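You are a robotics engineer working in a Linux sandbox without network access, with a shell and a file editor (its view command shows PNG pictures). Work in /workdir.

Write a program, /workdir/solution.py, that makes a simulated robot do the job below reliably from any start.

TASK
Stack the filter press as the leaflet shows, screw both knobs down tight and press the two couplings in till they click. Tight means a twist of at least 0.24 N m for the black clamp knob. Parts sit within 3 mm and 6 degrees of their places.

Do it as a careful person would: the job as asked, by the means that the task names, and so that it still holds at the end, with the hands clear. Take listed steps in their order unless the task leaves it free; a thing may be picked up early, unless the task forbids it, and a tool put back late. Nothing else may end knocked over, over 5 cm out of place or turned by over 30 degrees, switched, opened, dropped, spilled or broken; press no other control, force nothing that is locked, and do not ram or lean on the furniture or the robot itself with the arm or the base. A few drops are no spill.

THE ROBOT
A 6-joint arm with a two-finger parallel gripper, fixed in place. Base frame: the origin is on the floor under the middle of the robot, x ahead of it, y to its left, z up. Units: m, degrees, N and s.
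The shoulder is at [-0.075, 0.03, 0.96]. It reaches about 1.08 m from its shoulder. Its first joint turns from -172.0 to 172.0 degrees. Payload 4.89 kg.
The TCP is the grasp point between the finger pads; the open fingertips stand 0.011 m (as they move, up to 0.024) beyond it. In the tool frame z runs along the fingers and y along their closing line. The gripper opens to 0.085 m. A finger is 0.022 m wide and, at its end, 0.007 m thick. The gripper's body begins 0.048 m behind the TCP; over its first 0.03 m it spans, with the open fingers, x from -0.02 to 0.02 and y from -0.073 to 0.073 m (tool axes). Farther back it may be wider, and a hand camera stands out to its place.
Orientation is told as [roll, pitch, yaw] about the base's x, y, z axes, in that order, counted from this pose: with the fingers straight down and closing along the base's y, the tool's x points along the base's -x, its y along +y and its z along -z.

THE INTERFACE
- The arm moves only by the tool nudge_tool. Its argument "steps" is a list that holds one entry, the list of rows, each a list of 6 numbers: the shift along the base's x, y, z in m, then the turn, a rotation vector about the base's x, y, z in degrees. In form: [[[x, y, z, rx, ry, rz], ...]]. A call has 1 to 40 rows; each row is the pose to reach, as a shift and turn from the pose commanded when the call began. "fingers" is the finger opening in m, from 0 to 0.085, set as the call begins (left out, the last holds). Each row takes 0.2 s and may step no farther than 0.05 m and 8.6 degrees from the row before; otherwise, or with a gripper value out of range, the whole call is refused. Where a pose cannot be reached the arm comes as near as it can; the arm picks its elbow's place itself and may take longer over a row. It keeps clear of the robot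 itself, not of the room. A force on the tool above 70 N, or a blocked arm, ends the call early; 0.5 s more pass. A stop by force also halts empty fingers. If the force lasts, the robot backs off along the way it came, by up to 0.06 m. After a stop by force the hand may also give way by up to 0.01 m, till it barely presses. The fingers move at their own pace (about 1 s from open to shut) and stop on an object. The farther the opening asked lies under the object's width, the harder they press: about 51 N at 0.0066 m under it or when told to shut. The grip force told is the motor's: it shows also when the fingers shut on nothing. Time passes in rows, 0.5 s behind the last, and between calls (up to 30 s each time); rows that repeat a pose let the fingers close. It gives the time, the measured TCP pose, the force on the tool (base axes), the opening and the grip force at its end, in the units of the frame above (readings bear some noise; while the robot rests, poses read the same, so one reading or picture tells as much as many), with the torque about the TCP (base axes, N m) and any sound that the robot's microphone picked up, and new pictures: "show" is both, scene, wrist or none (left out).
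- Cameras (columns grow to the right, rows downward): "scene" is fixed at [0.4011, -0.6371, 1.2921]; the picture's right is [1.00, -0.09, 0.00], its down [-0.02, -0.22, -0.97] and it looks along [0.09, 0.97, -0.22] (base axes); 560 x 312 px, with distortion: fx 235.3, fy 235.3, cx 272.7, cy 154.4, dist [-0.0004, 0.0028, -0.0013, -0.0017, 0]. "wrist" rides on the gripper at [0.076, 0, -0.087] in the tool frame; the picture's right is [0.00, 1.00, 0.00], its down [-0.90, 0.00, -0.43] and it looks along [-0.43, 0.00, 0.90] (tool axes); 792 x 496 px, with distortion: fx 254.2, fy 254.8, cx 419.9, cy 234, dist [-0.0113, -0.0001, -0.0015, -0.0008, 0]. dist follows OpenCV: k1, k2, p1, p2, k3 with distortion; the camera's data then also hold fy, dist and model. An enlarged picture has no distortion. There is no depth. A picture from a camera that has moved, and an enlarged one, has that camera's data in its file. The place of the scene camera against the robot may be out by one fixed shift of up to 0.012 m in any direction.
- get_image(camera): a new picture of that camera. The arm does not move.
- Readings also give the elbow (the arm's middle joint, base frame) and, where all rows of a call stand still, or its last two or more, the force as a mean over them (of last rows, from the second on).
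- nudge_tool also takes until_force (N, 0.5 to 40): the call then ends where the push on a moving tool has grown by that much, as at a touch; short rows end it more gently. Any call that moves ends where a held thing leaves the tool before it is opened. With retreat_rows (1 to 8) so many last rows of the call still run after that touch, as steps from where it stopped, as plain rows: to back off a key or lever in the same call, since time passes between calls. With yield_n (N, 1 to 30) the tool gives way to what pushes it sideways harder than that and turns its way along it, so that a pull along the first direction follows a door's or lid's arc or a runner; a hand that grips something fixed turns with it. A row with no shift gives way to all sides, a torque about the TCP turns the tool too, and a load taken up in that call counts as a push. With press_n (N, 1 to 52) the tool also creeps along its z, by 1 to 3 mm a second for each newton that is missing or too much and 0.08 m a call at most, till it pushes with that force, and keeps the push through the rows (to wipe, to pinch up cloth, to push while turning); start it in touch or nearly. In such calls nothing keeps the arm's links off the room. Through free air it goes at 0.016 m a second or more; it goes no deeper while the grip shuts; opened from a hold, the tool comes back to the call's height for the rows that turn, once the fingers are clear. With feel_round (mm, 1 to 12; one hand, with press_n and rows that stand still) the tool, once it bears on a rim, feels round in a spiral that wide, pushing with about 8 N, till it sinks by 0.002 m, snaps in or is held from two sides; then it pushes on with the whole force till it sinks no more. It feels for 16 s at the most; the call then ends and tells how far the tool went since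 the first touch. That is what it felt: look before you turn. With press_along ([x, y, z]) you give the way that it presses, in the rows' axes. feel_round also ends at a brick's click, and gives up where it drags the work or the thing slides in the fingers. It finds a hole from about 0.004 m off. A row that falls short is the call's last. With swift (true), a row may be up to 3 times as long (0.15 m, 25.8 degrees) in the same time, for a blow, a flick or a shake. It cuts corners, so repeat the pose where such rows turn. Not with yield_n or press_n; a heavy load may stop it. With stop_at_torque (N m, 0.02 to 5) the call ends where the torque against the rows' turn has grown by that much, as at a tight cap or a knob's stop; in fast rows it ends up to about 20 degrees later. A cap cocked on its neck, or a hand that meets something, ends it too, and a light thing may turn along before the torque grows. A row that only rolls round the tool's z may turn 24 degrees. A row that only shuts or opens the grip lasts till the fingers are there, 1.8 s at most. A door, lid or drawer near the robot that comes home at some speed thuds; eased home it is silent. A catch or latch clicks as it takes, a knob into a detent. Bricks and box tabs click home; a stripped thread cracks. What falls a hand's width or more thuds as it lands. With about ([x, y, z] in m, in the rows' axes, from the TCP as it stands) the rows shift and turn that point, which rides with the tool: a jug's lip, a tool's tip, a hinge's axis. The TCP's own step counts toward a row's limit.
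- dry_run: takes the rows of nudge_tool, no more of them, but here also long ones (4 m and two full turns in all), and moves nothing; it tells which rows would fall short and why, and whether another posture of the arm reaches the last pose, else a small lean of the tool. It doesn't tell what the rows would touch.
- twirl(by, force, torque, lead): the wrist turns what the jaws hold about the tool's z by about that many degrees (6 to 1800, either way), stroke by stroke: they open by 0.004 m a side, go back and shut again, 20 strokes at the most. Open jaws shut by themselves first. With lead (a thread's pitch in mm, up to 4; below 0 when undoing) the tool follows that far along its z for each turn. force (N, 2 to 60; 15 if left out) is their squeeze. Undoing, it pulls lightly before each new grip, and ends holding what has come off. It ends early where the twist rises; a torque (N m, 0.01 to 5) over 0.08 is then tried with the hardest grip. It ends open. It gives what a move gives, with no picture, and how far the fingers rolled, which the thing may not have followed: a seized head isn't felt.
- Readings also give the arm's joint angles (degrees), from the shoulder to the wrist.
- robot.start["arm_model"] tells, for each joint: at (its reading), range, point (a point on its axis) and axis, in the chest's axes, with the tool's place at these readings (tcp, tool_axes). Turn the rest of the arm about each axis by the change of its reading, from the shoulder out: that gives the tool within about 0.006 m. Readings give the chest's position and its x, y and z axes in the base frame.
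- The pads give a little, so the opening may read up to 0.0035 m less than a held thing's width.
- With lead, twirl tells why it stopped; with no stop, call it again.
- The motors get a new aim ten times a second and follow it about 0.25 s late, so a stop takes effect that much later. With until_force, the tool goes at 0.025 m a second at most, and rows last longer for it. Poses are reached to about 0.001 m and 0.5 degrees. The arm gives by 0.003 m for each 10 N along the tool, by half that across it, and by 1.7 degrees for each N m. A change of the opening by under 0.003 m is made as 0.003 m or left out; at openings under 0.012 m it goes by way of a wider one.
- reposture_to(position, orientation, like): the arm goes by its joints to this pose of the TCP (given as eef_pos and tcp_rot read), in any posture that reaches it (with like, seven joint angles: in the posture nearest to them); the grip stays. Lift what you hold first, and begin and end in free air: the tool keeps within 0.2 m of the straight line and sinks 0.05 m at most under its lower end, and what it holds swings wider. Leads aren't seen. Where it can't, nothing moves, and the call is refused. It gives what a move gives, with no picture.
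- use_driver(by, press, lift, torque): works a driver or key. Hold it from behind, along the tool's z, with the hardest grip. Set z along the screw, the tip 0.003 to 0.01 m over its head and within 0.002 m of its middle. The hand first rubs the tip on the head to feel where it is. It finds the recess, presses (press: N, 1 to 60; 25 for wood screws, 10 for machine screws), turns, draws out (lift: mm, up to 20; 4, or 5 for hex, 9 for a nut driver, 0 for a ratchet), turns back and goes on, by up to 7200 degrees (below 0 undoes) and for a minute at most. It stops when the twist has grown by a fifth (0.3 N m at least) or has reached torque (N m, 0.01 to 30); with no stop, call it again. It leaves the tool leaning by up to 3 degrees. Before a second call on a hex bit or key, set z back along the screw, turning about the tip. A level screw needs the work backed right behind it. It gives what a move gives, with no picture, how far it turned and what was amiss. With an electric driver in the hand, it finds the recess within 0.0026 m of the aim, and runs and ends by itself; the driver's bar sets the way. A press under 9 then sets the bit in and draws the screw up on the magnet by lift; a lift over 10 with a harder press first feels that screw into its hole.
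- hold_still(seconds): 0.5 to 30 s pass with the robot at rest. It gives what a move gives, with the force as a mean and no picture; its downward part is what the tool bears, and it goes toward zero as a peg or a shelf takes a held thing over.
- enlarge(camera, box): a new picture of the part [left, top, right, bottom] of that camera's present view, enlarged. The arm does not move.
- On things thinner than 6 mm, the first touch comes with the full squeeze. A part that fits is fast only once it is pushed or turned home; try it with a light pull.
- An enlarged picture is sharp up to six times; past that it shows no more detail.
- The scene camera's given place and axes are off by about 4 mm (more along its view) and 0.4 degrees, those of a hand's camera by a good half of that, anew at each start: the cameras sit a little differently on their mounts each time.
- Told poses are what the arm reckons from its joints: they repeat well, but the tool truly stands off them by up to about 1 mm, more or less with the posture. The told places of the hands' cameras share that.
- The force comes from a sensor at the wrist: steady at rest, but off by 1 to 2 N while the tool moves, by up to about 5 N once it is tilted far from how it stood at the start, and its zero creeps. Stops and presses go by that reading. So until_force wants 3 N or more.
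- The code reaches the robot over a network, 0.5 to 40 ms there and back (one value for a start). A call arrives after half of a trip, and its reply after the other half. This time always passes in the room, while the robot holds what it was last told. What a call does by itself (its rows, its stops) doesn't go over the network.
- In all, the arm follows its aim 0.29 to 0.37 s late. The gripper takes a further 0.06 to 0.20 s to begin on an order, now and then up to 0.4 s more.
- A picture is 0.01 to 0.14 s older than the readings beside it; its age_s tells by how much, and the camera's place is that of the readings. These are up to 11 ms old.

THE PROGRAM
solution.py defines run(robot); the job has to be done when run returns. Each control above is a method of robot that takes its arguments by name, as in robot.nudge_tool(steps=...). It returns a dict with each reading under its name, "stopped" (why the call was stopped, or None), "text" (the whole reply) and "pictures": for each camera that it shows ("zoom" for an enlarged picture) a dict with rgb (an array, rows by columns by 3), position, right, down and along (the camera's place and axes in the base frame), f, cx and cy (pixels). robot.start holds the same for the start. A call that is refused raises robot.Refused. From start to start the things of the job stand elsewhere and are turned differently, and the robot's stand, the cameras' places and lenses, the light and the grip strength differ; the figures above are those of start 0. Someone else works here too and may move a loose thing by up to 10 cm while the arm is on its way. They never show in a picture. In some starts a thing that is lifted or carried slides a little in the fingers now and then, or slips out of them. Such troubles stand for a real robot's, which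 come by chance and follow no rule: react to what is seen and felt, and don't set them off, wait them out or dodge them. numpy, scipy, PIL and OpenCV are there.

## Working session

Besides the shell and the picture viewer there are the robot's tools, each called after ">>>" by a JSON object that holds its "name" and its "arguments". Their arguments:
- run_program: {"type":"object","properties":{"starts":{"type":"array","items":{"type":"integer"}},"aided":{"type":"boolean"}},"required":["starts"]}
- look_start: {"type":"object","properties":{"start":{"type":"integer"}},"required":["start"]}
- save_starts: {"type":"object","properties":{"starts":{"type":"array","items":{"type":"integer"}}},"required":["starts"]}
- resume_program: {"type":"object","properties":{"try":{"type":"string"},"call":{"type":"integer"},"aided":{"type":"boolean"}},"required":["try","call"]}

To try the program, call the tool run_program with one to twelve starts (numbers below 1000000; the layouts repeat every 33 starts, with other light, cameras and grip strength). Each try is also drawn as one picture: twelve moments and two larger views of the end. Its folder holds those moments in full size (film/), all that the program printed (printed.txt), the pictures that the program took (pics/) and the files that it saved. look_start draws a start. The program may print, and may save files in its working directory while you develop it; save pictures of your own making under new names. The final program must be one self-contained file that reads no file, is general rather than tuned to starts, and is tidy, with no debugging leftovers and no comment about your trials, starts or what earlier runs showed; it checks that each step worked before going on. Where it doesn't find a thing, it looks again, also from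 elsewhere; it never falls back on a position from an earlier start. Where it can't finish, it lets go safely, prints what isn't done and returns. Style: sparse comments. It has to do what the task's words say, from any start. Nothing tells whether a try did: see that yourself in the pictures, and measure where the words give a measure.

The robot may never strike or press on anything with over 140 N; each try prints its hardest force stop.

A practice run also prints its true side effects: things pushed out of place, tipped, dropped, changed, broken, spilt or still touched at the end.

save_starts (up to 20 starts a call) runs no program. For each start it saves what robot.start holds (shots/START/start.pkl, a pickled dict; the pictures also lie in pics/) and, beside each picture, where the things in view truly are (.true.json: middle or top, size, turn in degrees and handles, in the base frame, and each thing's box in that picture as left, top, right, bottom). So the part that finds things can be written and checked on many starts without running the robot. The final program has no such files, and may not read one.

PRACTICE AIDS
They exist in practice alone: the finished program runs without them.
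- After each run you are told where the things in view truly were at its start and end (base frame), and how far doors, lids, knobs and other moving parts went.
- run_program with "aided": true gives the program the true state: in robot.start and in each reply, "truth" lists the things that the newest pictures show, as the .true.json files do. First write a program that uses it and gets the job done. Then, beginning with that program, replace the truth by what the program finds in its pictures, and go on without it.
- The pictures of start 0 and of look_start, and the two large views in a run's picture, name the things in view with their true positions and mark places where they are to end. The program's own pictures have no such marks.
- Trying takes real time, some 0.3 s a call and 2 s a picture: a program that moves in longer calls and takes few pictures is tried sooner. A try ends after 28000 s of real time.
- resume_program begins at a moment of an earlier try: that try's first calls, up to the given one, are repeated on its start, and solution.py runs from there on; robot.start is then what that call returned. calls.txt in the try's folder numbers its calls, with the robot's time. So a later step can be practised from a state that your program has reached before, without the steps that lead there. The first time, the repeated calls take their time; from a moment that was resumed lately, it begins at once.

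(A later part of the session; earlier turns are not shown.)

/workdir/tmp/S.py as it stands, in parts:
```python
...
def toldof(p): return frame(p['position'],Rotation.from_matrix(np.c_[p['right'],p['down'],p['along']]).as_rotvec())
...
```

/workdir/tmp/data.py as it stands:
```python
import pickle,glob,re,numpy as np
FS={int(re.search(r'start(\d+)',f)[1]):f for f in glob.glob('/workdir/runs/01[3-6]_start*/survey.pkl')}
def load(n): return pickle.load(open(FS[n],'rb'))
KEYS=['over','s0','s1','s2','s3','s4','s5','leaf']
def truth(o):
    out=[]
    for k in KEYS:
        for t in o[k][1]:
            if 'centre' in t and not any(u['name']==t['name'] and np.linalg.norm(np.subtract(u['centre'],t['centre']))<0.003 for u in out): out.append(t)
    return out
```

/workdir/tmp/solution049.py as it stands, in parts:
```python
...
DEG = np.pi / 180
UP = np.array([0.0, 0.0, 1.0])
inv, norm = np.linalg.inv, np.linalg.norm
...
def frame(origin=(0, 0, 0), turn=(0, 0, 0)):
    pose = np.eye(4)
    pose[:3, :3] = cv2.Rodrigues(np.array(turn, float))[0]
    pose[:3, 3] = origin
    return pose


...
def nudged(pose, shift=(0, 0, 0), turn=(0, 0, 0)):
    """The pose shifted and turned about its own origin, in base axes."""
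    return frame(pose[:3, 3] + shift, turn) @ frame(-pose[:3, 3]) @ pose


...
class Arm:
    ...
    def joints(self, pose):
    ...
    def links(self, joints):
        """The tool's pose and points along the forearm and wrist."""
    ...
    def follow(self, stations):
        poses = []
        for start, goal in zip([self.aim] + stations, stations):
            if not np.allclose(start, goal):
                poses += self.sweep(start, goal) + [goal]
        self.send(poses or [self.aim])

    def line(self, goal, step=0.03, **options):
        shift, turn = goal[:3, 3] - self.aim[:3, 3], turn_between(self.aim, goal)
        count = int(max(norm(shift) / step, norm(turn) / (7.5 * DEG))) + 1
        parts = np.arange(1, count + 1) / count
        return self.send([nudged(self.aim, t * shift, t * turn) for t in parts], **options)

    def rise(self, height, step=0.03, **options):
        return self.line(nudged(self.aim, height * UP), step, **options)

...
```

```bash
cd /workdir; ls runs/049_start79/pics | grep png | tr '\n' ' ' | cut -c1-3600; echo; sed -n 140,330p src/e_plan.py
```

```text
000_scene.png 000_wrist.png 006_wrist.png 008_wrist.png 011_wrist.png 012_zoom.png 014_wrist.png 015_zoom.png 018_wrist.png 019_zoom.png 021_wrist.png 022_zoom.png 025_wrist.png 026_zoom.png 028_wrist.png 029_zoom.png 032_wrist.png 033_zoom.png 035_wrist.png 036_zoom.png 039_wrist.png 040_zoom.png 042_wrist.png 043_zoom.png 046_wrist.png 047_zoom.png 049_wrist.png 050_zoom.png 053_wrist.png 054_zoom.png 056_wrist.png 057_zoom.png 060_wrist.png 061_zoom.png 064_wrist.png 066_wrist.png 069_wrist.png 071_wrist.png 074_wrist.png 076_wrist.png 081_wrist.png 082_zoom.png 089_wrist.png 090_zoom.png 093_wrist.png 094_zoom.png 104_wrist.png 105_zoom.png 106_wrist.png 107_zoom.png 111_wrist.png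 112_zoom.png 118_wrist.png 119_zoom.png 123_wrist.png 124_zoom.png 133_wrist.png 134_zoom.png 135_wrist.png 136_zoom.png 140_wrist.png 141_zoom.png 147_wrist.png 148_zoom.png 152_wrist.png 153_zoom.png 162_wrist.png 163_zoom.png 164_wrist.png 165_zoom.png 169_wrist.png 170_zoom.png 176_wrist.png 177_zoom.png 181_wrist.png 182_zoom.png 191_wrist.png 192_zoom.png 193_wrist.png 194_zoom.png 197_wrist.png 198_zoom.png 205_wrist.png 206_zoom.png 209_wrist.png 210_zoom.png 219_wrist.png 220_zoom.png 221_wrist.png 222_zoom.png 227_wrist.png 228_zoom.png 234_wrist.png 235_zoom.png 240_wrist.png 241_zoom.png 249_wrist.png 250_zoom.png 251_wrist.png 252_zoom.png 257_wrist.png 258_zoom.png 269_wrist.png 271_wrist.png 273_wrist.png 275_wrist.png 277_wrist.png 279_wrist.png 282_wrist.png 283_zoom.png 285_wrist.png 286_zoom.png 288_wrist.png 289_zoom.png 292_wrist.png 293_zoom.png 300_wrist.png 301_zoom.png 304_wrist.png 305_zoom.png 314_wrist.png 315_zoom.png 316_wrist.png 317_zoom.png 320_wrist.png 321_zoom.png 327_wrist.png 328_zoom.png 331_wrist.png 332_zoom.png 341_wrist.png 342_zoom.png 343_wrist.png 344_zoom.png 347_wrist.png 348_zoom.png 355_wrist.png 356_zoom.png 358_wrist.png 359_zoom.png 365_wrist.png 366_zoom.png 372_wrist.png 373_zoom.png 377_wrist.png 378_zoom.png 386_wrist.png 387_zoom.png 388_wrist.png 389_zoom.png 392_wrist.png 393_zoom.png 399_wrist.png 400_zoom.png 404_wrist.png 405_zoom.png 413_wrist.png 414_zoom.png 415_wrist.png 416_zoom.png 419_wrist.png 420_zoom.png 427_wrist.png 428_zoom.png 431_wrist.png 432_zoom.png 440_wrist.png 441_zoom.png 442_wrist.png 443_zoom.png 447_wrist.png 448_zoom.png 454_wrist.png 455_zoom.png 458_wrist.png 459_zoom.png 467_wrist.png 468_zoom.png 469_wrist.png 470_zoom.png 474_wrist.png 475_zoom.png 481_wrist.png 482_zoom.png 485_wrist.png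 486_zoom.png 499_wrist.png 500_zoom.png 501_wrist.png 502_zoom.png 506_wrist.png 507_zoom.png 513_wrist.png 514_zoom.png 517_wrist.png 518_zoom.png 531_wrist.png 532_zoom.png 533_wrist.png 534_zoom.png 543_wrist.png 544_zoom.png 550_wrist.png 551_zoom.png 553_wrist.png 554_zoom.png 560_wrist.png 561_zoom.png 567_wrist.png 568_zoom.png 571_wrist.png 572_zoom.png 586_wrist.png 587_zoom.png 592_wrist.png 593_zoom.png 594_zoom.png 616_wrist.png 617_zoom.png 623_wrist.png 624_zoom.png 628_wrist.png 629_zoom.png 640_wrist.png 641_zoom.png 646_wrist.png 647_zoom.png 648_zoom.png 

    pose: np.ndarray
    up: np.ndarray   # the side from which the hand comes
    width: float
    opening: float
    aside: float     # how far the closing fingers push the part along tool y
    height: float    # of the fingertips over the part's underside
    direct: bool     # the part can go into the press as it is then held
    cost: float


def plate_holds(thing, lift):
    """Ways to take a plate: point, azimuth, width, fingertip height, range of direct leans, cost."""
    kind, middle = thing.kind, thing.middle
    shallow = 0.0 if kind in PADS else 1.5 * MM
    deep = np.clip(1.5 * MM - lift, -9 * MM, shallow)
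    direct = (0, 15 * DEG if kind in PADS else 0)
    for height in np.linspace(deep, shallow, 1 + int((shallow - deep) / (4 * MM))):
        cost = 700 * (height - deep)
        for axis in bearing(thing.pose[:3, 0]) + np.array([0, np.pi]):
            yield middle, axis, kind.width, height, direct, cost
            for side in (-1, 1):
                across = axis + side * 31.2 * DEG
                for shift in (0, -5 * MM, 5 * MM):
                    point = middle + shift * heading(across)
                    yield point, across, 68.6 * MM, height, None, cost + 2.5 + 100 * abs(shift)
                if kind is YELLOW:
                    end = middle + 38 * MM * heading(axis)
                    yield end, axis + side * 90 * DEG, 36 * MM, height, None, cost + 5


def round_holds(thing):
    """The same for a sleeve, knob or coupling."""
    kind, middle, proper = thing.kind, thing.middle, thing.askew < 10 * DEG
    slant, axis = np.arccos(min(1, abs(thing.pose[2, 2]))), bearing(thing.pose[:3, 2])
    if slant > 10 * DEG:
        if proper:
            waist = apply(thing.pose, 0.54 * kind.height * UP)
            yield waist, axis + np.pi, kind.width, 1.5 * MM, (45 * DEG, 45 * DEG), 0
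        heights = (1.5 * MM, 8 * MM) if kind is KNOB else (1.5 * MM,)
        for azimuth, shift, height in product((axis, axis + np.pi), (0, -6 * MM, 6 * MM), heights):
            point = middle + shift * heading(axis)
            yield point, azimuth, kind.width, height, None, 300 * (abs(shift) + height)
    if slant > 70 * DEG:
        for azimuth, shift in product((axis - 90 * DEG, axis + 90 * DEG), (0, -6 * MM, 6 * MM)):
            point = middle + shift * heading(azimuth)
            yield point, azimuth, kind.height, 1.5 * MM, None, 4 + 300 * abs(shift)
    if slant >= 20 * DEG:
        for azimuth, shift in product(axis + np.arange(7.5, 360, 15) * DEG, (0, -6 * MM)):
            along, across = heading(azimuth), heading(azimuth + 90 * DEG)
            offsets = thing.cloud - middle - shift * along
            reach = offsets[np.abs(offsets @ along) < 11 * MM] @ across
            point = middle + shift * along + (reach.max() + reach.min()) / 2 * across
            yield point, azimuth, np.ptp(reach), 3 * MM, None, 14 - 300 * shift
    else:
        height = 0.36 * kind.height if thing.pose[2, 2] > 0 else 1.5 * MM
        for i in range(24):
            on_a_point = kind is KNOB and i % 2 == 0
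            azimuth, cost = bearing(thing.pose[:3, 0]) + i * 15 * DEG, 4 * on_a_point + slant / (5 * DEG)
            yield middle, azimuth, kind.width, height, (0, 0) if proper else None, cost
            yield middle, azimuth, kind.width, height + 5 * MM, None, cost + 5
            for shift in (-7 * MM, 7 * MM):
                yield middle + shift * heading(azimuth), azimuth, kind.width, height, None, cost + 4


def resting_lean(held, tilt):
    """The hand's lean that brings a held part nearest to a tilt, and by how much it falls short."""
    leans = np.arange(LEANS[0], LEANS[-1] + 3 * DEG, 0.5 * DEG)
    upward = held.pose[0, 2] * np.sin(leans) - held.pose[2, 2] * np.cos(leans)
    errors = np.abs(np.arccos(np.clip(upward, -1, 1)) - tilt)
    best = np.argmin(errors + 0.02 * np.abs(leans))
    return leans[best], errors[best]


def plan_grasp(arm, room, thing, direct_only=False, failed=(), among=LEANS):
    """The best grasp that the arm reaches without touching anything else, or None."""
    kind, options = thing.kind, []
    level = thing.tilted_to(0) if kind.form == 'plate' else thing
    tilt, underside = thing.pose @ inv(level.pose), level.cloud[:, 2].min()
    holds = plate_holds(level, underside - room.ground.floor) if kind.form == 'plate' else round_holds(level)
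    for (point, azimuth, width, height, leans, cost), lean in product(holds, among):
        direct = leans is not None and leans[0] - DEG < lean < leans[1] + DEG
        if direct_only and not direct:
            continue
        tip = fingertip(width)
        back = tip - 11 * MM * min(1, abs(np.tan(lean)))
        position = point - back * np.sin(lean) * heading(azimuth)
        position[2] = underside + height + tip * np.cos(lean) + 11 * MM * abs(np.sin(lean))
        pose = tilt @ tool_pose(position, azimuth, lean)
        if arm.reaches(pose) and arm.reaches(nudged(pose, 0.05 * UP)):
            left_askew = resting_lean(thing.carried(inv(pose)), kind.tilt)[1]
            cost += 8 * (left_askew > max(9 * DEG, thing.askew - 83 * DEG))
            _, _, elbow, _, _, roll = arm.joints(pose)
            cost += abs(lean) / (15 * DEG) + abs(roll) / 8 + max(0, 25 * DEG - elbow) * 5
            cost += 3 * (lean < -31 * DEG)
            cost += 8 * sum(norm(other[:3, 3] - pose[:3, 3]) < 8 * MM
                            and norm(turn_between(other, pose)) < 12 * DEG for other in failed)
            for gap, aside, extra in FINGER_GAPS:
                straight = direct and not aside
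                if straight or not direct_only:
                    options.append(Grasp(pose @ frame((0, aside, 0)), tilt[:3, 2], width,
                                         min(width + gap, WIDE_OPEN), aside, height, straight,
                                         cost + extra + 12 * (not straight)))
    best = None
    for grasp in sorted(options, key=lambda grasp: grasp.cost):
        if best and best.cost <= grasp.cost:
            break
        clearance = room.clearance(arm.body(grasp.pose, grasp.opening))
        if clearance:
            grasp.cost += 0.03 / clearance - 2
            if best is None or grasp.cost < best.cost:
                best = grasp
    return best


def plan_rest(arm, room, held, near):
    """The hand's pose over a free place from which the held part can be taken well, and that place."""
    kind = held.kind
    proper = resting_lean(held, kind.tilt)[1] < 30 * DEG
    tilt = kind.tilt if proper else 90 * DEG
    hand = tool_pose((0, 0, 0), 0, resting_lean(held, tilt)[0])
    part = held.carried(hand).tilted_to(tilt)
    foot = frame(-np.r_[part.middle[:2], part.cloud[:, 2].min()])
    hand, part = foot @ hand, part.carried(foot)
    drop = max(0, 1 * MM - apply(hand, hand_cloud(round(arm.opening / MM)))[:, 2].min())
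    options = []
    for place in room.open_places(norm(part.cloud[:, :2], axis=1).max() + 0.035):
        radius = norm((place - arm.hub)[:2])
        if 0.48 < radius < 0.86:
            options.append((norm(place - near[:3, 3]) + 2 * max(0, radius - 0.78), *place))
    for _, *place in sorted(options)[:120]:
        moves = [frame(place, yaw * UP) for yaw in np.arange(0, 360, 20) * DEG]
        for move in sorted(moves, key=lambda move: norm(turn_between(near, move @ hand))):
            tool = nudged(move @ hand, drop * UP)
            if (arm.reaches(tool) and arm.reaches(nudged(tool, 0.05 * UP))
                    and abs(arm.joints(tool)[5]) < 165 * DEG
                    and room.clearance(arm.body(tool, arm.opening)) >= 14 * MM):
                again = plan_grasp(arm, room, part.carried(move), direct_only=proper)
                if again and again.cost < (4 if proper else 17):
                    return tool, part.carried(move)
    raise Trouble(f'there is no free place for the {kind.name}')


def plan_tip_over(arm, room, held, near):
    """The hand's pose that stands the held plate on its tip, leaning past upright, and the way back."""
    lean = next(lean for lean in np.arange(50, 180) * DEG
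                if held.carried(tool_pose((0, 0, 0), 0, lean)).tilt > 105 * DEG)
    places = sorted(room.open_places(0.08), key=lambda place: norm(place - near[:3, 3]))
    # Pointing aslant towards the robot, the level hand has its wrist above it and clear of the bench.
    for place, turn in product(places, (135, -135, 150, -150, 120, -120, 180)):
        azimuth = bearing(place - arm.hub) + turn * DEG
        hand, back = tool_pose(place + 0.03 * heading(azimuth), azimuth, lean), -0.11 * heading(azimuth)
        hand = nudged(hand, (place[2] - held.carried(hand).cloud[:, 2].min()) * UP)
        way = [nudged(hand, share * back + lift * UP) for share in (0, 0.5, 1) for lift in (0, 0.05)]
        if all(arm.reaches(pose) and room.clearance(arm.body(pose, WIDE_OPEN)) >= 8 * MM for pose in way):
            return hand, back
    raise Trouble(f'there is no free place for the {held.kind.name}')


def plan_push(arm, room, thing, failed):
    """The shut hand's pose behind a part and the shift that pushes it onto open bench, or None."""
    cloud, middle, ground = thing.cloud, thing.middle, room.ground
    free = ground.distances(room.heights)

    def effort(shift):
        passed = (cloud[::3] + np.linspace(0, shift, 10)[:, None]).reshape(-1, 3)
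        climb = np.maximum(0, room.heights[ground.cells(passed)] + ground.floor - passed[:, 2])
        crowded = max(0, 0.025 - free[ground.cells(cloud + shift)].min())
        remote = max(0, norm((middle + shift - arm.hub)[:2]) - 0.9)
        uphill = max(0, -shift @ thing.pose[:3, 2]) * (thing.kind.form == 'plate')
        return norm(shift) + 150 * climb.mean() + 8 * crowded + 2 * remote + 20 * uphill

    shifts = [far * heading(way * DEG) for far in (0.06, 0.10, 0.14) for way in range(0, 360, 5)]
    for shift, aside in product(sorted(shifts, key=effort)[:100], (0, -0.15, 0.15, -0.3, 0.3)):
        along = shift / norm(shift)
        across = np.cross(UP, along)
        lane = middle + aside * np.ptp(cloud @ across) * across - np.arange(90, 0, -1)[:, None] * MM * along
        gaps = norm((lane[:, None] - cloud)[..., :2], axis=-1)
        behind = np.argmax(gaps.min(1) < 0.02)
        rear = cloud[gaps[behind] < 0.022]
        spot = np.r_[lane[behind, :2], max(rear[:, 2].min() - 2 * MM, ground.floor + 1 * MM)]
        if any(norm(apply(other, fingertip(0) * UP) - spot) < 0.01 for other in failed):
            continue
        for lean, turn in product((0, 20 * DEG, 40 * DEG), bearing(along) + np.arange(4) * 90 * DEG):
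            pose = tool_pose(spot + 11 * MM * np.sin(lean) * UP, turn, lean) @ frame(-fingertip(0) * UP)
            way = [nudged(pose, move) for move in np.linspace(0, shift, 16)]
            if (all(room.clearance(arm.body(passed, 0)) for passed in way)
                    and all(map(arm.reaches, way + [nudged(pose, 0.05 * UP)]))):
                return pose, shift
    return None
```

```bash
cd /workdir; sed -n 1,612p src/f_job.py | grep -n "def " ; grep -n "def pick" -A75 src/f_job.py | head -170
```

```text
15:    def __init__(self, robot):
31:    def seat(self, step):
35:    def assembly(self, steps=None):
38:    def known(self):
41:    def room(self, without=None, wary=False):
45:    def outlook(self, azimuth, radius, height, lean):
49:    def look(self):
54:    def can_look_from(self, pose):
57:    def look_from(self, pose):
66:    def spot_press(self, views, centre, half):
67:        def fitted(pose):
80:    def find_press(self):
87:    def views_round(self, plate):
93:    def calibrate(self):
117:    def survey(self):
138:    def missing(self):
143:    def inspect(self, guess, known):
155:    def check_doubtful(self):
169:    def find_missing(self):
180:    def measure(self, thing, view, slack, blockers, reach=3 * MM):
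188:    def measure_press(self, view):
196:    def measure_held(self, strict=True):
213:    def travel(self, goal, room=None):
217:    def carry(self, goal):
229:    def lower(self, goal, force=6):
234:    def bear_down(self, unloaded, force, done):
243:    def misses(self, thing):
247:    def grasp_for(self, thing):
249:        def plan(wary):
254:    def choose(self, kind):
260:    def approach(self, thing, pose):
271:    def push_clear(self, thing, pose, shift):
281:    def grip(self, kind, grasp, pose):
299:    def pick_up(self, thing):
310:    def take(self, thing, grasp):
326:    def release(self):
330:    def put_down(self):
345:    def turn_over(self, plate):
355:    def fenced_in(self, thing):
365:    def over_press(self, azimuth, shift=(0, 0, 0)):
369:    def aligned(self, seat, height):
371:        def turned(yaw):
378:    def find_seat(self):
389:    def thread_on(self, seat, mouth):
402:    def depth(self, seat, mouth):
405:    def set_on_thread(self, seat, mouth):
412:    def plug_in(self, seat, mouth, feel):
427:    def insert(self):
450:    def tighten(self):
462:    def retighten(self, knob):
473:    def click_in(self, seat):
492:    def sight(self, seat):
504:    def finish(self, tight=False):
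527:    def fetch(self, kind):
539:    def fit_next(self):
558:    def back_off(self):
568:    def take_stock(self):
586:    def work(self):
597:    def withdraw(self):
604:def run(robot):
299:    def pick_up(self, thing):
300-        """Takes a loose part; tells whether it can go into the press as it is now held."""
301-        grasp = self.grasp_for(thing)
302-        if thing.certain and (not grasp or self.misses(thing) > (2 if thing.askew > DEG else 3)):
303-            push = plan_push(self.arm, self.room(thing, wary=True), thing, self.failed)
304-            if push:
305-                self.push_clear(thing, *push)
306-                raise Trouble(f'the {thing.kind.name} could not be taken where it lay')
307-        self.take(thing, grasp)
308-        return grasp.direct and not self.face_down
309-
310-    def take(self, thing, grasp):
311-        arm, kind = self.arm, thing.kind
312-        if not grasp:
313-            raise Trouble(f'the {kind.name} is out of reach')
314-        arm.fingers(min(grasp.width + 30 * MM, WIDE_OPEN))
315-        seen = self.approach(thing, grasp.pose)
316-        self.grip(kind, grasp, seen.pose @ inv(thing.pose) @ grasp.pose)
317-        self.loose.remove(thing)
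318-        self.held = seen.carried(frame((0, grasp.aside, 0)) @ inv(arm.pose)).gripped()
319-        by_the_rods = norm((seen.middle - self.press.middle)[:2]) < 0.1 and seen.middle[2] > self.floor + 0.03
320-        over_the_rods = self.floor + (ROD_TOP + 10) * MM - seen.cloud[:, 2].min()
321-        arm.rise(max(HOVER, over_the_rods * by_the_rods), 10 * MM)
322-        self.measure_held()
323-        self.failed.pop()
324-        self.suspect = None
325-
326-    def release(self):
327-        self.arm.fingers(min(self.arm.opening + 14 * MM, WIDE_OPEN))
328-        self.held = None
329-
330-    def put_down(self):
331-        """Sets the held part on a free place from which it can be taken well."""
332-        arm, kind = self.arm, self.held.kind
333-        pose, part = plan_rest(arm, self.room(), self.held, arm.aim)
334-        planned = self.held
335-        self.travel(nudged(pose, 0.03 * UP))
336-        self.measure_held(strict=False)
337-        slid = self.held.carried(pose).middle - planned.carried(pose).middle
338-        short = self.lower(nudged(pose, -1 * MM * UP - slid), force=4)
339-        self.release()
340-        arm.rise(HOVER)
341-        self.loose.append(part)
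342-        if short > 5 * MM:
343-            raise Trouble(f'the {kind.name} may not lie flat')
344-
345-    def turn_over(self, plate):
346-        """Stands a plate on its tip and lets it sink onto its other face."""
347-        arm = self.arm
348-        self.take(plate, plan_grasp(arm, self.room(plate), plate, failed=self.failed, among=LEANS[:3]))
349-        pose, back = plan_tip_over(arm, self.room(), self.held, arm.aim)
350-        self.travel(nudged(pose, 0.03 * UP))
351-        self.lower(nudged(pose, -3 * MM * UP), force=4)
352-        self.release()
353-        arm.line(nudged(arm.aim, back), 5 * MM)
354-
355-    def fenced_in(self, thing):
356-        """Tells whether the stack would make a part that is still easy to take hard to take."""
357-        if norm(thing.middle - self.press.middle) > 0.2:
358-            return False
359-        later = Room(self.ground, self.assembly(RECIPE.index(thing.kind)) + self.leaflets)
360-        now, then = self.grasp_for(thing), plan_grasp(self.arm, later, thing)
361-        return now and (not then or then.cost > now.cost + 5)
362-
363-    # ------------------------------------------------------------ fitting
364-
365-    def over_press(self, azimuth, shift=(0, 0, 0)):
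366-        position = apply(self.press.pose, (ROD_TOP * MM + HOVER) * UP + shift)
367-        return tool_pose(position, azimuth) @ frame((-0.04, 0, 0))
368-
369-    def aligned(self, seat, height):
370-        """The tool's pose that holds the part this high over its seat."""
371-        def turned(yaw):
372-            return nudged(seat.pose, height * UP, yaw * UP) @ inv(self.held.pose)
373-
374-        if seat.kind.form == 'plate':
```

```bash
cd /workdir; sed -n 258,298p src/f_job.py; sed -n 556,612p src/f_job.py
cat > solution.py <<'EOF'
import pickle
from PIL import Image
def run(robot):
    print(robot.start['text'][:1200])
    for cam in ('scene', 'wrist'):
        r = robot.get_image(camera=cam)
        Image.fromarray(r['pictures'][cam]['rgb']).save(f'my_{cam}.png')
    raise SystemError('diagnostic only')
EOF
```

```text
        return min(things, key=lambda thing: getattr(self.grasp_for(thing), 'cost', np.inf))

    def approach(self, thing, pose):
        """Goes to hover over pose and measures the part anew from there."""
        self.failed.append(pose)
        self.suspect = thing
        self.travel(nudged(pose, HOVER * UP))
        slack = FLAT if thing.kind.form != 'plate' else FREE if thing.askew > DEG else LEVEL
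        seen = self.measure(thing, self.look(), slack, self.assembly(), 5 * MM)
        if not seen:
            raise Trouble(f'the {thing.kind.name} is not where it was')
        return seen

    def push_clear(self, thing, pose, shift):
        """Pushes a part onto open bench with the shut fingers; stops if it jams."""
        arm, self.failed = self.arm, []
        arm.fingers(0)
        pose = nudged(pose, (self.approach(thing, pose).middle - thing.middle) * [1, 1, 0])
        if self.lower(nudged(pose, -2 * MM * UP), force=4) < 6 * MM:
            arm.line(nudged(arm.pose, 0.5 * MM * UP))
            arm.line(nudged(arm.aim, shift), 2.5 * MM, until_force=8)
        arm.rise(HOVER)

    def grip(self, kind, grasp, pose):
        arm = self.arm
        # A thin pad that lies on something is only caught with the fingertips on that surface.
        skim = 9 * MM * (kind in PADS and grasp.height > -2 * MM)
        opening = grasp.width + 8 * MM if skim and not grasp.aside else grasp.opening
        arm.steer(nudged(pose, 0.035 * grasp.up), fingers=opening)
        arm.steer(nudged(pose, 0.03 * grasp.up))
        short = self.lower(nudged(pose, -skim * grasp.up))
        if short > skim + (7 * MM if kind in PADS and not skim else 3 * MM):
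            raise Trouble(f'something is in the way of the {kind.name}')
        if skim:
            arm.steer(nudged(arm.pose, (fingertip(grasp.width) - fingertip(opening)) * grasp.up))
        elif short:
            arm.rise(1 * MM)
        arm.fingers(grasp.width - (3 * MM if kind in PADS else 5 * MM))
        if abs(arm.opening - grasp.width) > 4.5 * MM or arm.reply['grasp_force'] < 5:
            raise Trouble(f'the fingers missed the {kind.name}')

    # ------------------------------------------------------------ the whole

    def back_off(self):
        """Opens fingers that hold nothing, and goes straight up."""
        arm = self.arm
        arm.send([arm.aim] * 4)
        if arm.reply['grasp_force'] < 5 or arm.opening < 3 * MM:
            self.held = None
        if not self.held:
            arm.fingers(min(arm.opening + 10 * MM, WIDE_OPEN))
        arm.line(lifted(arm, arm.aim, self.floor + ROD_TOP * MM + HOVER)[0], 15 * MM)

    def take_stock(self):
        self.back_off()
        if not self.ground:
            self.calibrate()
        self.survey()
        if self.held:
            self.put_down()
        strays = self.check_doubtful()
        if self.placed or RECIPE[self.step] in self.missing():
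            self.finish()
        strays += self.find_missing()
        self.ground.carve(self.views, self.known(), self.arm.hub)
        fenced = [thing for thing in self.loose if thing not in strays and self.fenced_in(thing)]
        for thing in strays + fenced:
            if thing.certain or self.grasp_for(thing):
                self.pick_up(thing)
                self.put_down()

    def work(self):
        troubles = []
        while self.step < len(RECIPE) and troubles.count(self.step) < 14:
            try:
                self.take_stock()
                while self.step < len(RECIPE):
                    self.fit_next()
            except Exception as trouble:    # whatever went wrong, the next round looks afresh
                print('Trouble:', trouble)
                troubles.append(self.step)

    def withdraw(self):
        self.back_off()
        if self.held:
            self.put_down()
        self.arm.follow(lifted(self.arm, self.arm.aim, self.floor + 0.36))


def run(robot):
    job = Job(robot)
    job.work()
    try:
        job.withdraw()
    except (Trouble, robot.Refused) as trouble:
        print('Trouble:', trouble)
    left = [kind.name for kind in RECIPE[job.step:]]
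    print('Not fitted: ' + ', '.join(left) if left else 'The filter press is assembled.')
```

>>> {"name": "resume_program", "arguments": {"try": "049_start79", "call": 231}}

```text
start 79: the simulator could not run this start; take another
```

```bash
cd /workdir; cp solution.py tmp/diag.py; cp tmp/solution049.py solution.py; ls -d runs/05*; ls runs/050_start79 2>/dev/null; cat runs/050_start79/printed.txt 2>/dev/null | tail -20; tail -3 runs/050_start79/calls.txt
```

```text
ls: cannot access 'runs/05*': No such file or directory
tail: cannot open 'runs/050_start79/calls.txt' for reading: No such file or directory
```

```bash
cd /workdir; export OMP_NUM_THREADS=1; python3 - <<'EOF'
import json
from PIL import Image
p='runs/049_start79/pics/'
names=['251_wrist','257_wrist','258_zoom','269_wrist','282_wrist','292_wrist']
W=Image.new('RGB',(1584,992+496))
for i,n in enumerate(names):
    im=Image.open(p+n+'.png').resize((792,496)); W.paste(im,((i%2)*792,(i//2)*496))
    print(n,json.load(open(p+n+'.json')))
W.resize((1188,1116)).save('tmp/m.png')
EOF
```

```text
251_wrist {'position': [0.5287, 0.565, 1.0307], 'right': [0.7086, 0.7056, -0.0029], 'down': [0.6371, -0.6382, 0.4322], 'along': [0.303, -0.3081, -0.9018], 'f': 254.2, 'cx': 419.9, 'cy': 234.0, 'fy': 254.8, 'dist': [-0.0113, -0.0001, -0.0015, -0.0008, 0], 'model': 'radial', 'age_s': 0.041}
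257_wrist {'position': [0.6045, 0.6552, 0.9258], 'right': [-0.2317, -0.9728, 0.0014], 'down': [-0.9626, 0.229, -0.1451], 'along': [0.1408, -0.035, -0.9894], 'f': 254.2, 'cx': 419.9, 'cy': 234.0, 'fy': 254.8, 'dist': [-0.0113, -0.0001, -0.0015, -0.0008, 0], 'model': 'radial', 'age_s': 0.052}
258_zoom {'position': [0.6045, 0.6552, 0.9258], 'right': [-0.2317, -0.9728, 0.0014], 'down': [-0.9626, 0.229, -0.145], 'along': [0.1407, -0.035, -0.9894], 'f': 733.8, 'cx': 389.1, 'cy': 94.2, 'age_s': 0.049}
269_wrist {'position': [0.4462, 0.2465, 1.1563], 'right': [-0.5371, 0.8435, -0.0002], 'down': [0.8056, 0.5131, 0.2961], 'along': [0.2499, 0.1589, -0.9552], 'f': 254.2, 'cx': 419.9, 'cy': 234.0, 'fy': 254.8, 'dist': [-0.0113, -0.0001, -0.0015, -0.0008, 0], 'model': 'radial', 'age_s': 0.02}
282_wrist {'position': [0.4319, 0.5612, 1.1352], 'right': [-0.8352, 0.55, -0.0039], 'down': [0.4579, 0.6994, 0.5488], 'along': [0.3045, 0.4566, -0.836], 'f': 254.2, 'cx': 419.9, 'cy': 234.0, 'fy': 254.8, 'dist': [-0.0113, -0.0001, -0.0015, -0.0008, 0], 'model': 'radial', 'age_s': 0.038}
292_wrist {'position': [0.5416, 0.7105, 0.8981], 'right': [0.6995, 0.7147, -0.0011], 'down': [0.6445, -0.6301, 0.433], 'along': [0.3088, -0.3036, -0.9014], 'f': 254.2, 'cx': 419.9, 'cy': 234.0, 'fy': 254.8, 'dist': [-0.0113, -0.0001, -0.0015, -0.0008, 0], 'model': 'radial', 'age_s': 0.033}
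```

View /workdir/tmp/m.png

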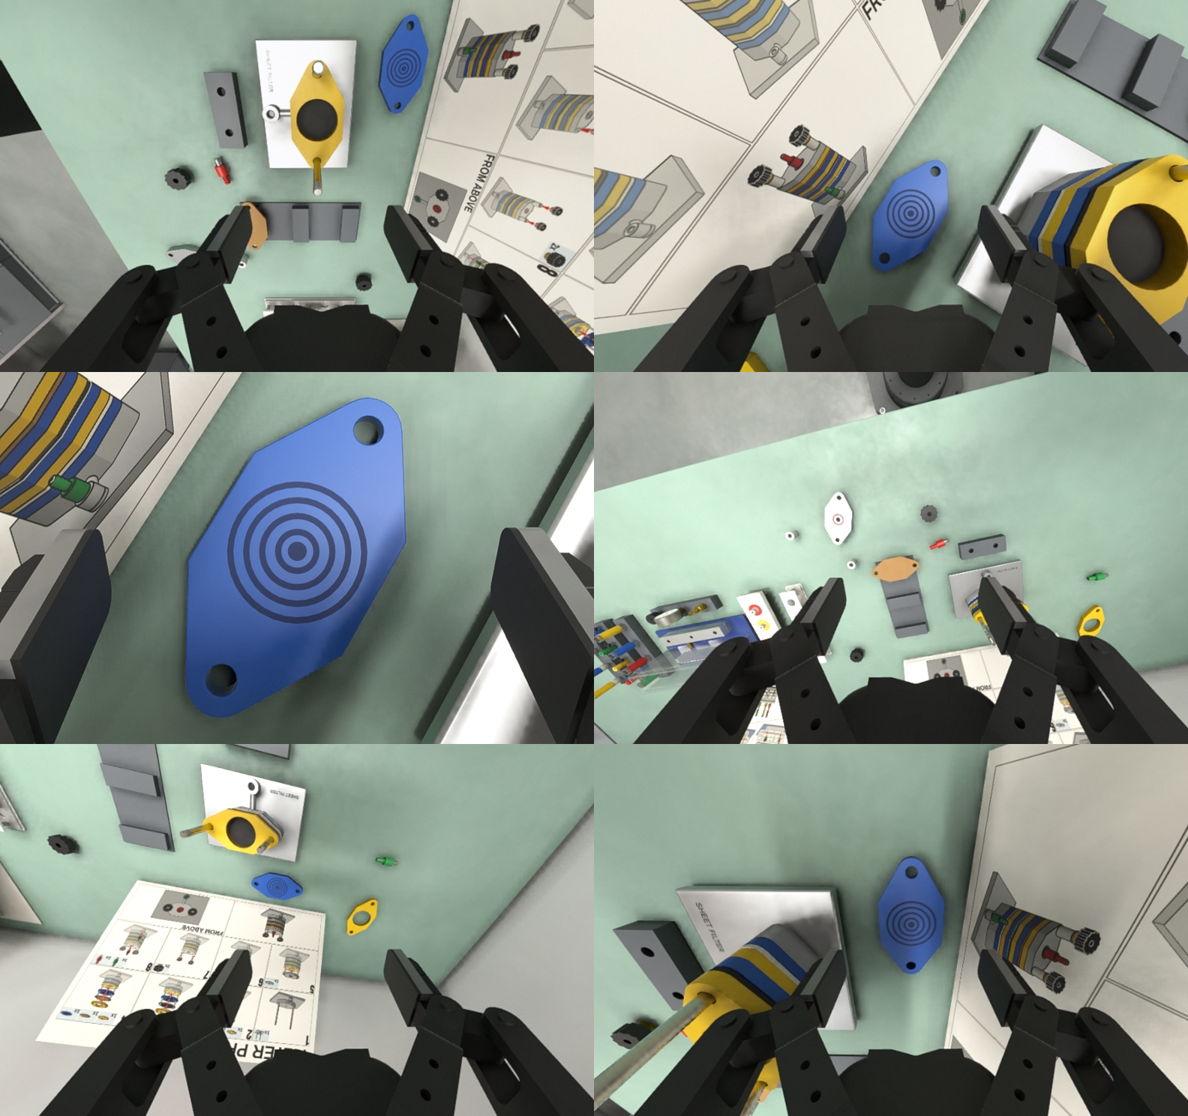

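```bash
cd /workdir; export OMP_NUM_THREADS=1; cat tmp/Z.py | head -30; cat tmp/S.py | head -30; ls shots | tr '\n' ' '; grep -n "LEAFLET" src/*.py | head
```

```text
from Y import *
def allpics(run): return sorted((f[:-4] for f in os.listdir(f'/workdir/runs/{run}/pics') if f.endswith('.png') and 'scene' not in f),key=lambda s:int(s.split('_')[0]))
def recal(run):
    """mount and floor of a clean run, from its calibration pictures"""
    names=allpics(run); zs=[]
    for a,b in zip(names[3:],names[4:]):
        if 'zoom' in b: zs.append(b)
        elif 'wrist' in a and zs and len(zs)>8: break
    mount=TOLD.copy(); top=pview(run,names[2],mount); z0=pview(run,zs[0],mount)
    c=top.eye*[1,1,0]+0.3*heading(bearing(top.eye))+.74*UP
    P=[p for k in (BLUE,YELLOW) for p in recognise(k,3,[top],c,0.6,0.74,lifts=(0,))]
    plate=min(P,key=lambda p:norm(z0.project(p.middle)-z0.size/2)); views=[]
    for z in zs:
        views.append(pview(run,z,mount)); plate=fit(plate,views,LEVEL,10*MM,mount=mount if len(views)>1 else None)
    return mount,plate.pose[2,3],plate.quality
import glob,sys,time,pickle
exec(compile(''.join(open(f).read() for f in sorted(glob.glob('/workdir/src/*.py'))),'SRC','exec'))
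from data import *
np.set_printoptions(precision=4,suppress=True,linewidth=170)
NAMES={'blue drain plate':BLUE,'yellow spacer frame':YELLOW,'white filter pad':WHITE_PAD,'black filter pad':BLACK_PAD,'brown filter pad':BROWN_PAD,'steel head plate':HEAD,'white sleeve':SLEEVE,'black clamp knob':KNOB,'red inlet coupling':RED,'green outlet coupling':GREEN}
def toolof(p,rot):
    T=frame(p); T[:3,:3]=Rotation.from_euler('xyz',rot,degrees=True).as_matrix()@np.diag([-1.,1,-1]); return T
def toldof(p): return frame(p['position'],Rotation.from_matrix(np.c_[p['right'],p['down'],p['along']]).as_rotvec())
def viewof(o,k,m=frame()): T=toolof(o[k][2],o[k][3]); return View(o[k][0],T,0.085,inv(T)@toldof(o[k][0])@m)
def overlay(view,things,scale=2,im=None):
    im=cv2.resize(view.image,None,fx=scale,fy=scale,interpolation=cv2.INTER_CUBIC).clip(0,255).astype(np.uint8)
    for t in things:
        P=apply(t.pose,t.kind.solid.edges(apply(inv(t.pose),view.eye))[0]); P=P[view.sees(P)]
        for u in (view.project(P)+.5)*scale-.5: cv2.circle(im,tuple(np.round(u*16).astype(int).tolist()),10,(255,0,255),-1,cv2.LINE_AA,4)
    return im
MOUNTS=pickle.load(open('/workdir/tmp/mounts.pkl','rb'))
def cview(o,k,n): return viewof(o,k,MOUNTS[n])
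0 1 10 11 12 13 14 15 16 17 18 19 2 20 21 22 23 24 25 26 27 28 29 3 30 31 32 38 4 5 6 7 8 9 src/b_parts.py:95:LEAFLET = Kind('leaflet', 'leaflet', Solid([(rectangle(0, 300, -210, 210), 0, 3)], step=10),
src/f_job.py:130:        self.leaflets = recognise(LEAFLET, 1, views, behind, 0.3, self.floor, assembly, lifts=(0,))
```

>>> {"name": "save_starts", "arguments": {"starts": [79]}}

```text
shots/79: start.pkl, pics/000_scene.true.json, pics/000_wrist.true.json
```

```bash
cd /workdir/tmp; export OMP_NUM_THREADS=1; cat > t90.py <<'EOF'
from Z import *
import json
st=pickle.load(open('/workdir/shots/79/start.pkl','rb'))
class R: start=st
arm=Arm(R)
for f in ('scene','wrist'):
    d=json.load(open(f'/workdir/shots/79/pics/000_{f}.true.json'))
    items=d if isinstance(d,list) else d.get('things',d)
    for t in items: print(f, {k:v for k,v in t.items() if k!='box'})
print(st['pictures']['scene']['position'], arm.hub, arm.upper, arm.fore, arm.side, arm.wrist, arm.hand)
p=json.load(open('/workdir/runs/049_start79/pics/257_wrist.json'))
T=toldof(p)@inv(arm.mount)
for dz in (0,-0.03,-0.05,-0.06):
    P=nudged(T,dz*UP); q=arm.joints(P); print(dz,P[:3,3],q/DEG)
    b=arm.links(q)[1]; print(b[[0,6,13,22,29,33]])
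EOF
python3 t90.py 2>&1 | cut -c1-260
```

```text
scene {'name': 'blue drain plate', 'centre': [0.374, 0.597, 0.745], 'size': [0.114, 0.056, 0.01], 'yaw': 15.0, 'tilt': 0, 'foot_top_z': [0.74, 0.75]}
scene {'name': 'white filter pad', 'centre': [0.676, 0.377, 0.756], 'size': [0.114, 0.056, 0.004], 'yaw': -45.0, 'tilt': 0, 'foot_top_z': [0.754, 0.758]}
scene {'name': 'yellow spacer frame', 'centre': [0.178, 0.726, 0.745], 'size': [0.114, 0.056, 0.01], 'yaw': 133.0, 'tilt': 0, 'foot_top_z': [0.74, 0.75]}
scene {'name': 'blue drain plate', 'centre': [0.271, 0.491, 0.745], 'size': [0.114, 0.056, 0.01], 'yaw': 109.0, 'tilt': 0, 'foot_top_z': [0.74, 0.75]}
scene {'name': 'black filter pad', 'centre': [0.74, 0.44, 0.756], 'size': [0.114, 0.056, 0.004], 'yaw': -45.0, 'tilt': 0, 'foot_top_z': [0.754, 0.758]}
scene {'name': 'yellow spacer frame', 'centre': [0.272, 0.839, 0.745], 'size': [0.114, 0.056, 0.01], 'yaw': -86.0, 'tilt': 0, 'foot_top_z': [0.74, 0.75]}
scene {'name': 'blue drain plate', 'centre': [0.596, 0.657, 0.745], 'size': [0.114, 0.056, 0.01], 'yaw': 136.0, 'tilt': 0, 'foot_top_z': [0.74, 0.75]}
scene {'name': 'brown filter pad', 'centre': [0.612, 0.314, 0.756], 'size': [0.114, 0.056, 0.004], 'yaw': -45.0, 'tilt': 0, 'foot_top_z': [0.754, 0.758]}
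scene {'name': 'yellow spacer frame', 'centre': [0.477, 0.832, 0.745], 'size': [0.114, 0.056, 0.01], 'yaw': -150.0, 'tilt': 0, 'foot_top_z': [0.74, 0.75]}
scene {'name': 'steel head plate', 'centre': [0.581, 0.154, 0.747], 'size': [0.114, 0.056, 0.014], 'yaw': 24.0, 'tilt': 0, 'foot_top_z': [0.74, 0.754]}
scene {'name': 'white sleeve', 'centre': [0.665, 0.084, 0.751], 'size': [0.018, 0.018, 0.022], 'yaw': 146.0, 'tilt': 0, 'foot_top_z': [0.74, 0.762]}
scene {'name': 'white sleeve', 'centre': [0.654, 0.225, 0.751], 'size': [0.018, 0.018, 0.022], 'yaw': -66.0, 'tilt': 0, 'foot_top_z': [0.74, 0.762]}
scene {'name': 'black clamp knob', 'centre': [0.885, 0.358, 0.75], 'size': [0.036, 0.036, 0.021], 'yaw': 170.0, 'tilt': 0, 'foot_top_z': [0.74, 0.761]}
scene {'name': 'black clamp knob', 'centre': [0.467, 0.308, 0.75], 'size': [0.036, 0.036, 0.021], 'yaw': -79.0, 'tilt': 0, 'foot_top_z': [0.74, 0.761]}
scene {'name': 'red inlet coupling', 'centre': [0.51, 0.367, 0.748], 'size': [0.017, 0.017, 0.046], 'yaw': 58.0, 'tilt': 90, 'foot_top_z': [0.738, 0.759]}
scene {'name': 'green outlet coupling', 'centre': [0.374, 0.736, 0.748], 'size': [0.017, 0.017, 0.046], 'yaw': 46.0, 'tilt': 90, 'foot_top_z': [0.738, 0.759]}
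wrist {'name': 'blue drain plate', 'centre': [0.374, 0.597, 0.745], 'size': [0.114, 0.056, 0.01], 'yaw': 15.0, 'tilt': 0, 'foot_top_z': [0.74, 0.75]}
wrist {'name': 'white filter pad', 'centre': [0.676, 0.377, 0.756], 'size': [0.114, 0.056, 0.004], 'yaw': -45.0, 'tilt': 0, 'foot_top_z': [0.754, 0.758]}
wrist {'name': 'yellow spacer frame', 'centre': [0.178, 0.726, 0.745], 'size': [0.114, 0.056, 0.01], 'yaw': 133.0, 'tilt': 0, 'foot_top_z': [0.74, 0.75]}
wrist {'name': 'blue drain plate', 'centre': [0.271, 0.491, 0.745], 'size': [0.114, 0.056, 0.01], 'yaw': 109.0, 'tilt': 0, 'foot_top_z': [0.74, 0.75]}
wrist {'name': 'black filter pad', 'centre': [0.74, 0.44, 0.756], 'size': [0.114, 0.056, 0.004], 'yaw': -45.0, 'tilt': 0, 'foot_top_z': [0.754, 0.758]}
wrist {'name': 'yellow spacer frame', 'centre': [0.272, 0.839, 0.745], 'size': [0.114, 0.056, 0.01], 'yaw': -86.0, 'tilt': 0, 'foot_top_z': [0.74, 0.75]}
wrist {'name': 'blue drain plate', 'centre': [0.596, 0.657, 0.745], 'size': [0.114, 0.056, 0.01], 'yaw': 136.0, 'tilt': 0, 'foot_top_z': [0.74, 0.75]}
wrist {'name': 'brown filter pad', 'centre': [0.612, 0.314, 0.756], 'size': [0.114, 0.056, 0.004], 'yaw': -45.0, 'tilt': 0, 'foot_top_z': [0.754, 0.758]}
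wrist {'name': 'yellow spacer frame', 'centre': [0.477, 0.832, 0.745], 'size': [0.114, 0.056, 0.01], 'yaw': -150.0, 'tilt': 0, 'foot_top_z': [0.74, 0.75]}
wrist {'name': 'steel head plate', 'centre': [0.581, 0.154, 0.747], 'size': [0.114, 0.056, 0.014], 'yaw': 24.0, 'tilt': 0, 'foot_top_z': [0.74, 0.754]}
wrist {'name': 'white sleeve', 'centre': [0.665, 0.084, 0.751], 'size': [0.018, 0.018, 0.022], 'yaw': 146.0, 'tilt': 0, 'foot_top_z': [0.74, 0.762]}
wrist {'name': 'white sleeve', 'centre': [0.654, 0.225, 0.751], 'size': [0.018, 0.018, 0.022], 'yaw': -66.0, 'tilt': 0, 'foot_top_z': [0.74, 0.762]}
wrist {'name': 'black clamp knob', 'centre': [0.885, 0.358, 0.75], 'size': [0.036, 0.036, 0.021], 'yaw': 170.0, 'tilt': 0, 'foot_top_z': [0.74, 0.761]}
wrist {'name': 'black clamp knob', 'centre': [0.467, 0.308, 0.75], 'size': [0.036, 0.036, 0.021], 'yaw': -79.0, 'tilt': 0, 'foot_top_z': [0.74, 0.761]}
wrist {'name': 'red inlet coupling', 'centre': [0.51, 0.367, 0.748], 'size': [0.017, 0.017, 0.046], 'yaw': 58.0, 'tilt': 90, 'foot_top_z': [0.738, 0.759]}
wrist {'name': 'green outlet coupling', 'centre': [0.374, 0.736, 0.748], 'size': [0.017, 0.017, 0.046], 'yaw': 46.0, 'tilt': 90, 'foot_top_z': [0.738, 0.759]}
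[0.0543 0.6468 1.2839] [0.06   0.     0.9601] 0.42501029430253 0.3920074576508911 0.1340323 0.09997434000000001 0.24200519
0 [0.5906 0.6592 0.8112] [  50.2829   57.2383   64.5001  138.2242  119.9781 -120.8196]
[[0.3656 0.3678 1.1154]
 [0.4283 0.4433 1.0547]
 [0.5014 0.5314 0.9839]
 [0.3983 0.617  0.9839]
 [0.4596 0.6907 1.0123]
 [0.4812 0.6855 0.979 ]]
-0.03 [0.5906 0.6592 0.7812] [  50.2829   59.6784   64.6004  140.7647  119.9781 -120.8196]
[[0.3694 0.3725 1.0947]
 [0.4303 0.4458 1.0297]
 [0.5014 0.5314 0.9539]
 [0.3983 0.617  0.9539]
 [0.4596 0.6907 0.9823]
 [0.4812 0.6855 0.949 ]]
-0.05 [0.5906 0.6592 0.7612] [  50.2829   61.3945   64.4769  142.3572  119.9781 -120.8196]
[[0.372  0.3755 1.0804]
 [0.4317 0.4475 1.0128]
 [0.5014 0.5314 0.9339]
 [0.3983 0.617  0.9339]
 [0.4596 0.6907 0.9623]
 [0.4812 0.6855 0.929 ]]
-0.06 [0.5906 0.6592 0.7512] [  50.2829   62.2784   64.3578  143.1221  119.9781 -120.8196]
[[0.3732 0.3771 1.0731]
 [0.4324 0.4483 1.0042]
 [0.5014 0.5314 0.9239]
 [0.3983 0.617  0.9239]
 [0.4596 0.6907 0.9523]
 [0.4812 0.6855 0.919 ]]
```

>>> {"name": "look_start", "arguments": {"start": 79}}

```text
t: 0.0
eef_pos: [0.1748, 0.4439, 1.0226]
tcp_rot: [-0.1, 0.0, -0.1]
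ft_force: [0.0, 0.0, 0.0]
torque: [0.0, 0.0, 0.0]
opening: 0.0851
grasp_force: 0.1
joint angles: [58.5, -4.7, 0.0, 112.4, 107.6, 90.1, 58.6]
elbow: [0.0359, -0.026, 1.3839]
chest position: [0.0, 0.0, 0.9601]
chest axes: [[1.0, 0.0, 0.0], [0.0, 1.0, 0.0], [0.0, 0.0, 1.0]]
pictures: runs/052_start79/pics/000_scene.png, runs/052_start79/pics/000_wrist.png
```

```bash
cd /workdir; export OMP_NUM_THREADS=1; python3 - <<'EOF'
src=open('tmp/solution049.py').read()
src+='''

def run(robot):
    from PIL import Image
    arm = Arm(robot)
    cam = frame([0.6045, 0.6552, 0.9258], Rotation.from_matrix(np.c_[[-0.2317, -0.9728, 0.0014], [-0.9626, 0.229, -0.1451], [0.1408, -0.035, -0.9894]]).as_rotvec())
    T = cam @ inv(arm.mount)
    arm.rise(0.06)
    arm.follow([nudged(T, 0.2 * UP)])
    arm.line(T)
    try:
        for i in range(18):
            arm.line(nudged(arm.aim, -0.003 * UP))
            b = arm.links(arm.joints(arm.pose))[1][13]
            print(i, arm.reply['eef_pos'], np.round(arm.aim[:3, 3], 4), arm.reply['ft_force'], np.round(b, 4), arm.reply['joint angles'], arm.reply['elbow'])
    except Trouble as t:
        print('T', t, arm.reply['text'][:600])
    Image.fromarray(robot.get_image(camera='scene')['pictures']['scene']['rgb']).save('my_scene.png')
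    Image.fromarray(robot.enlarge(camera='scene', box=[130, 20, 330, 132])['pictures']['zoom']['rgb']).save('my_zoom.png')
    arm.rise(0.1)
'''
open('solution.py','w').write(src)
EOF
```

```text
(no output)
```

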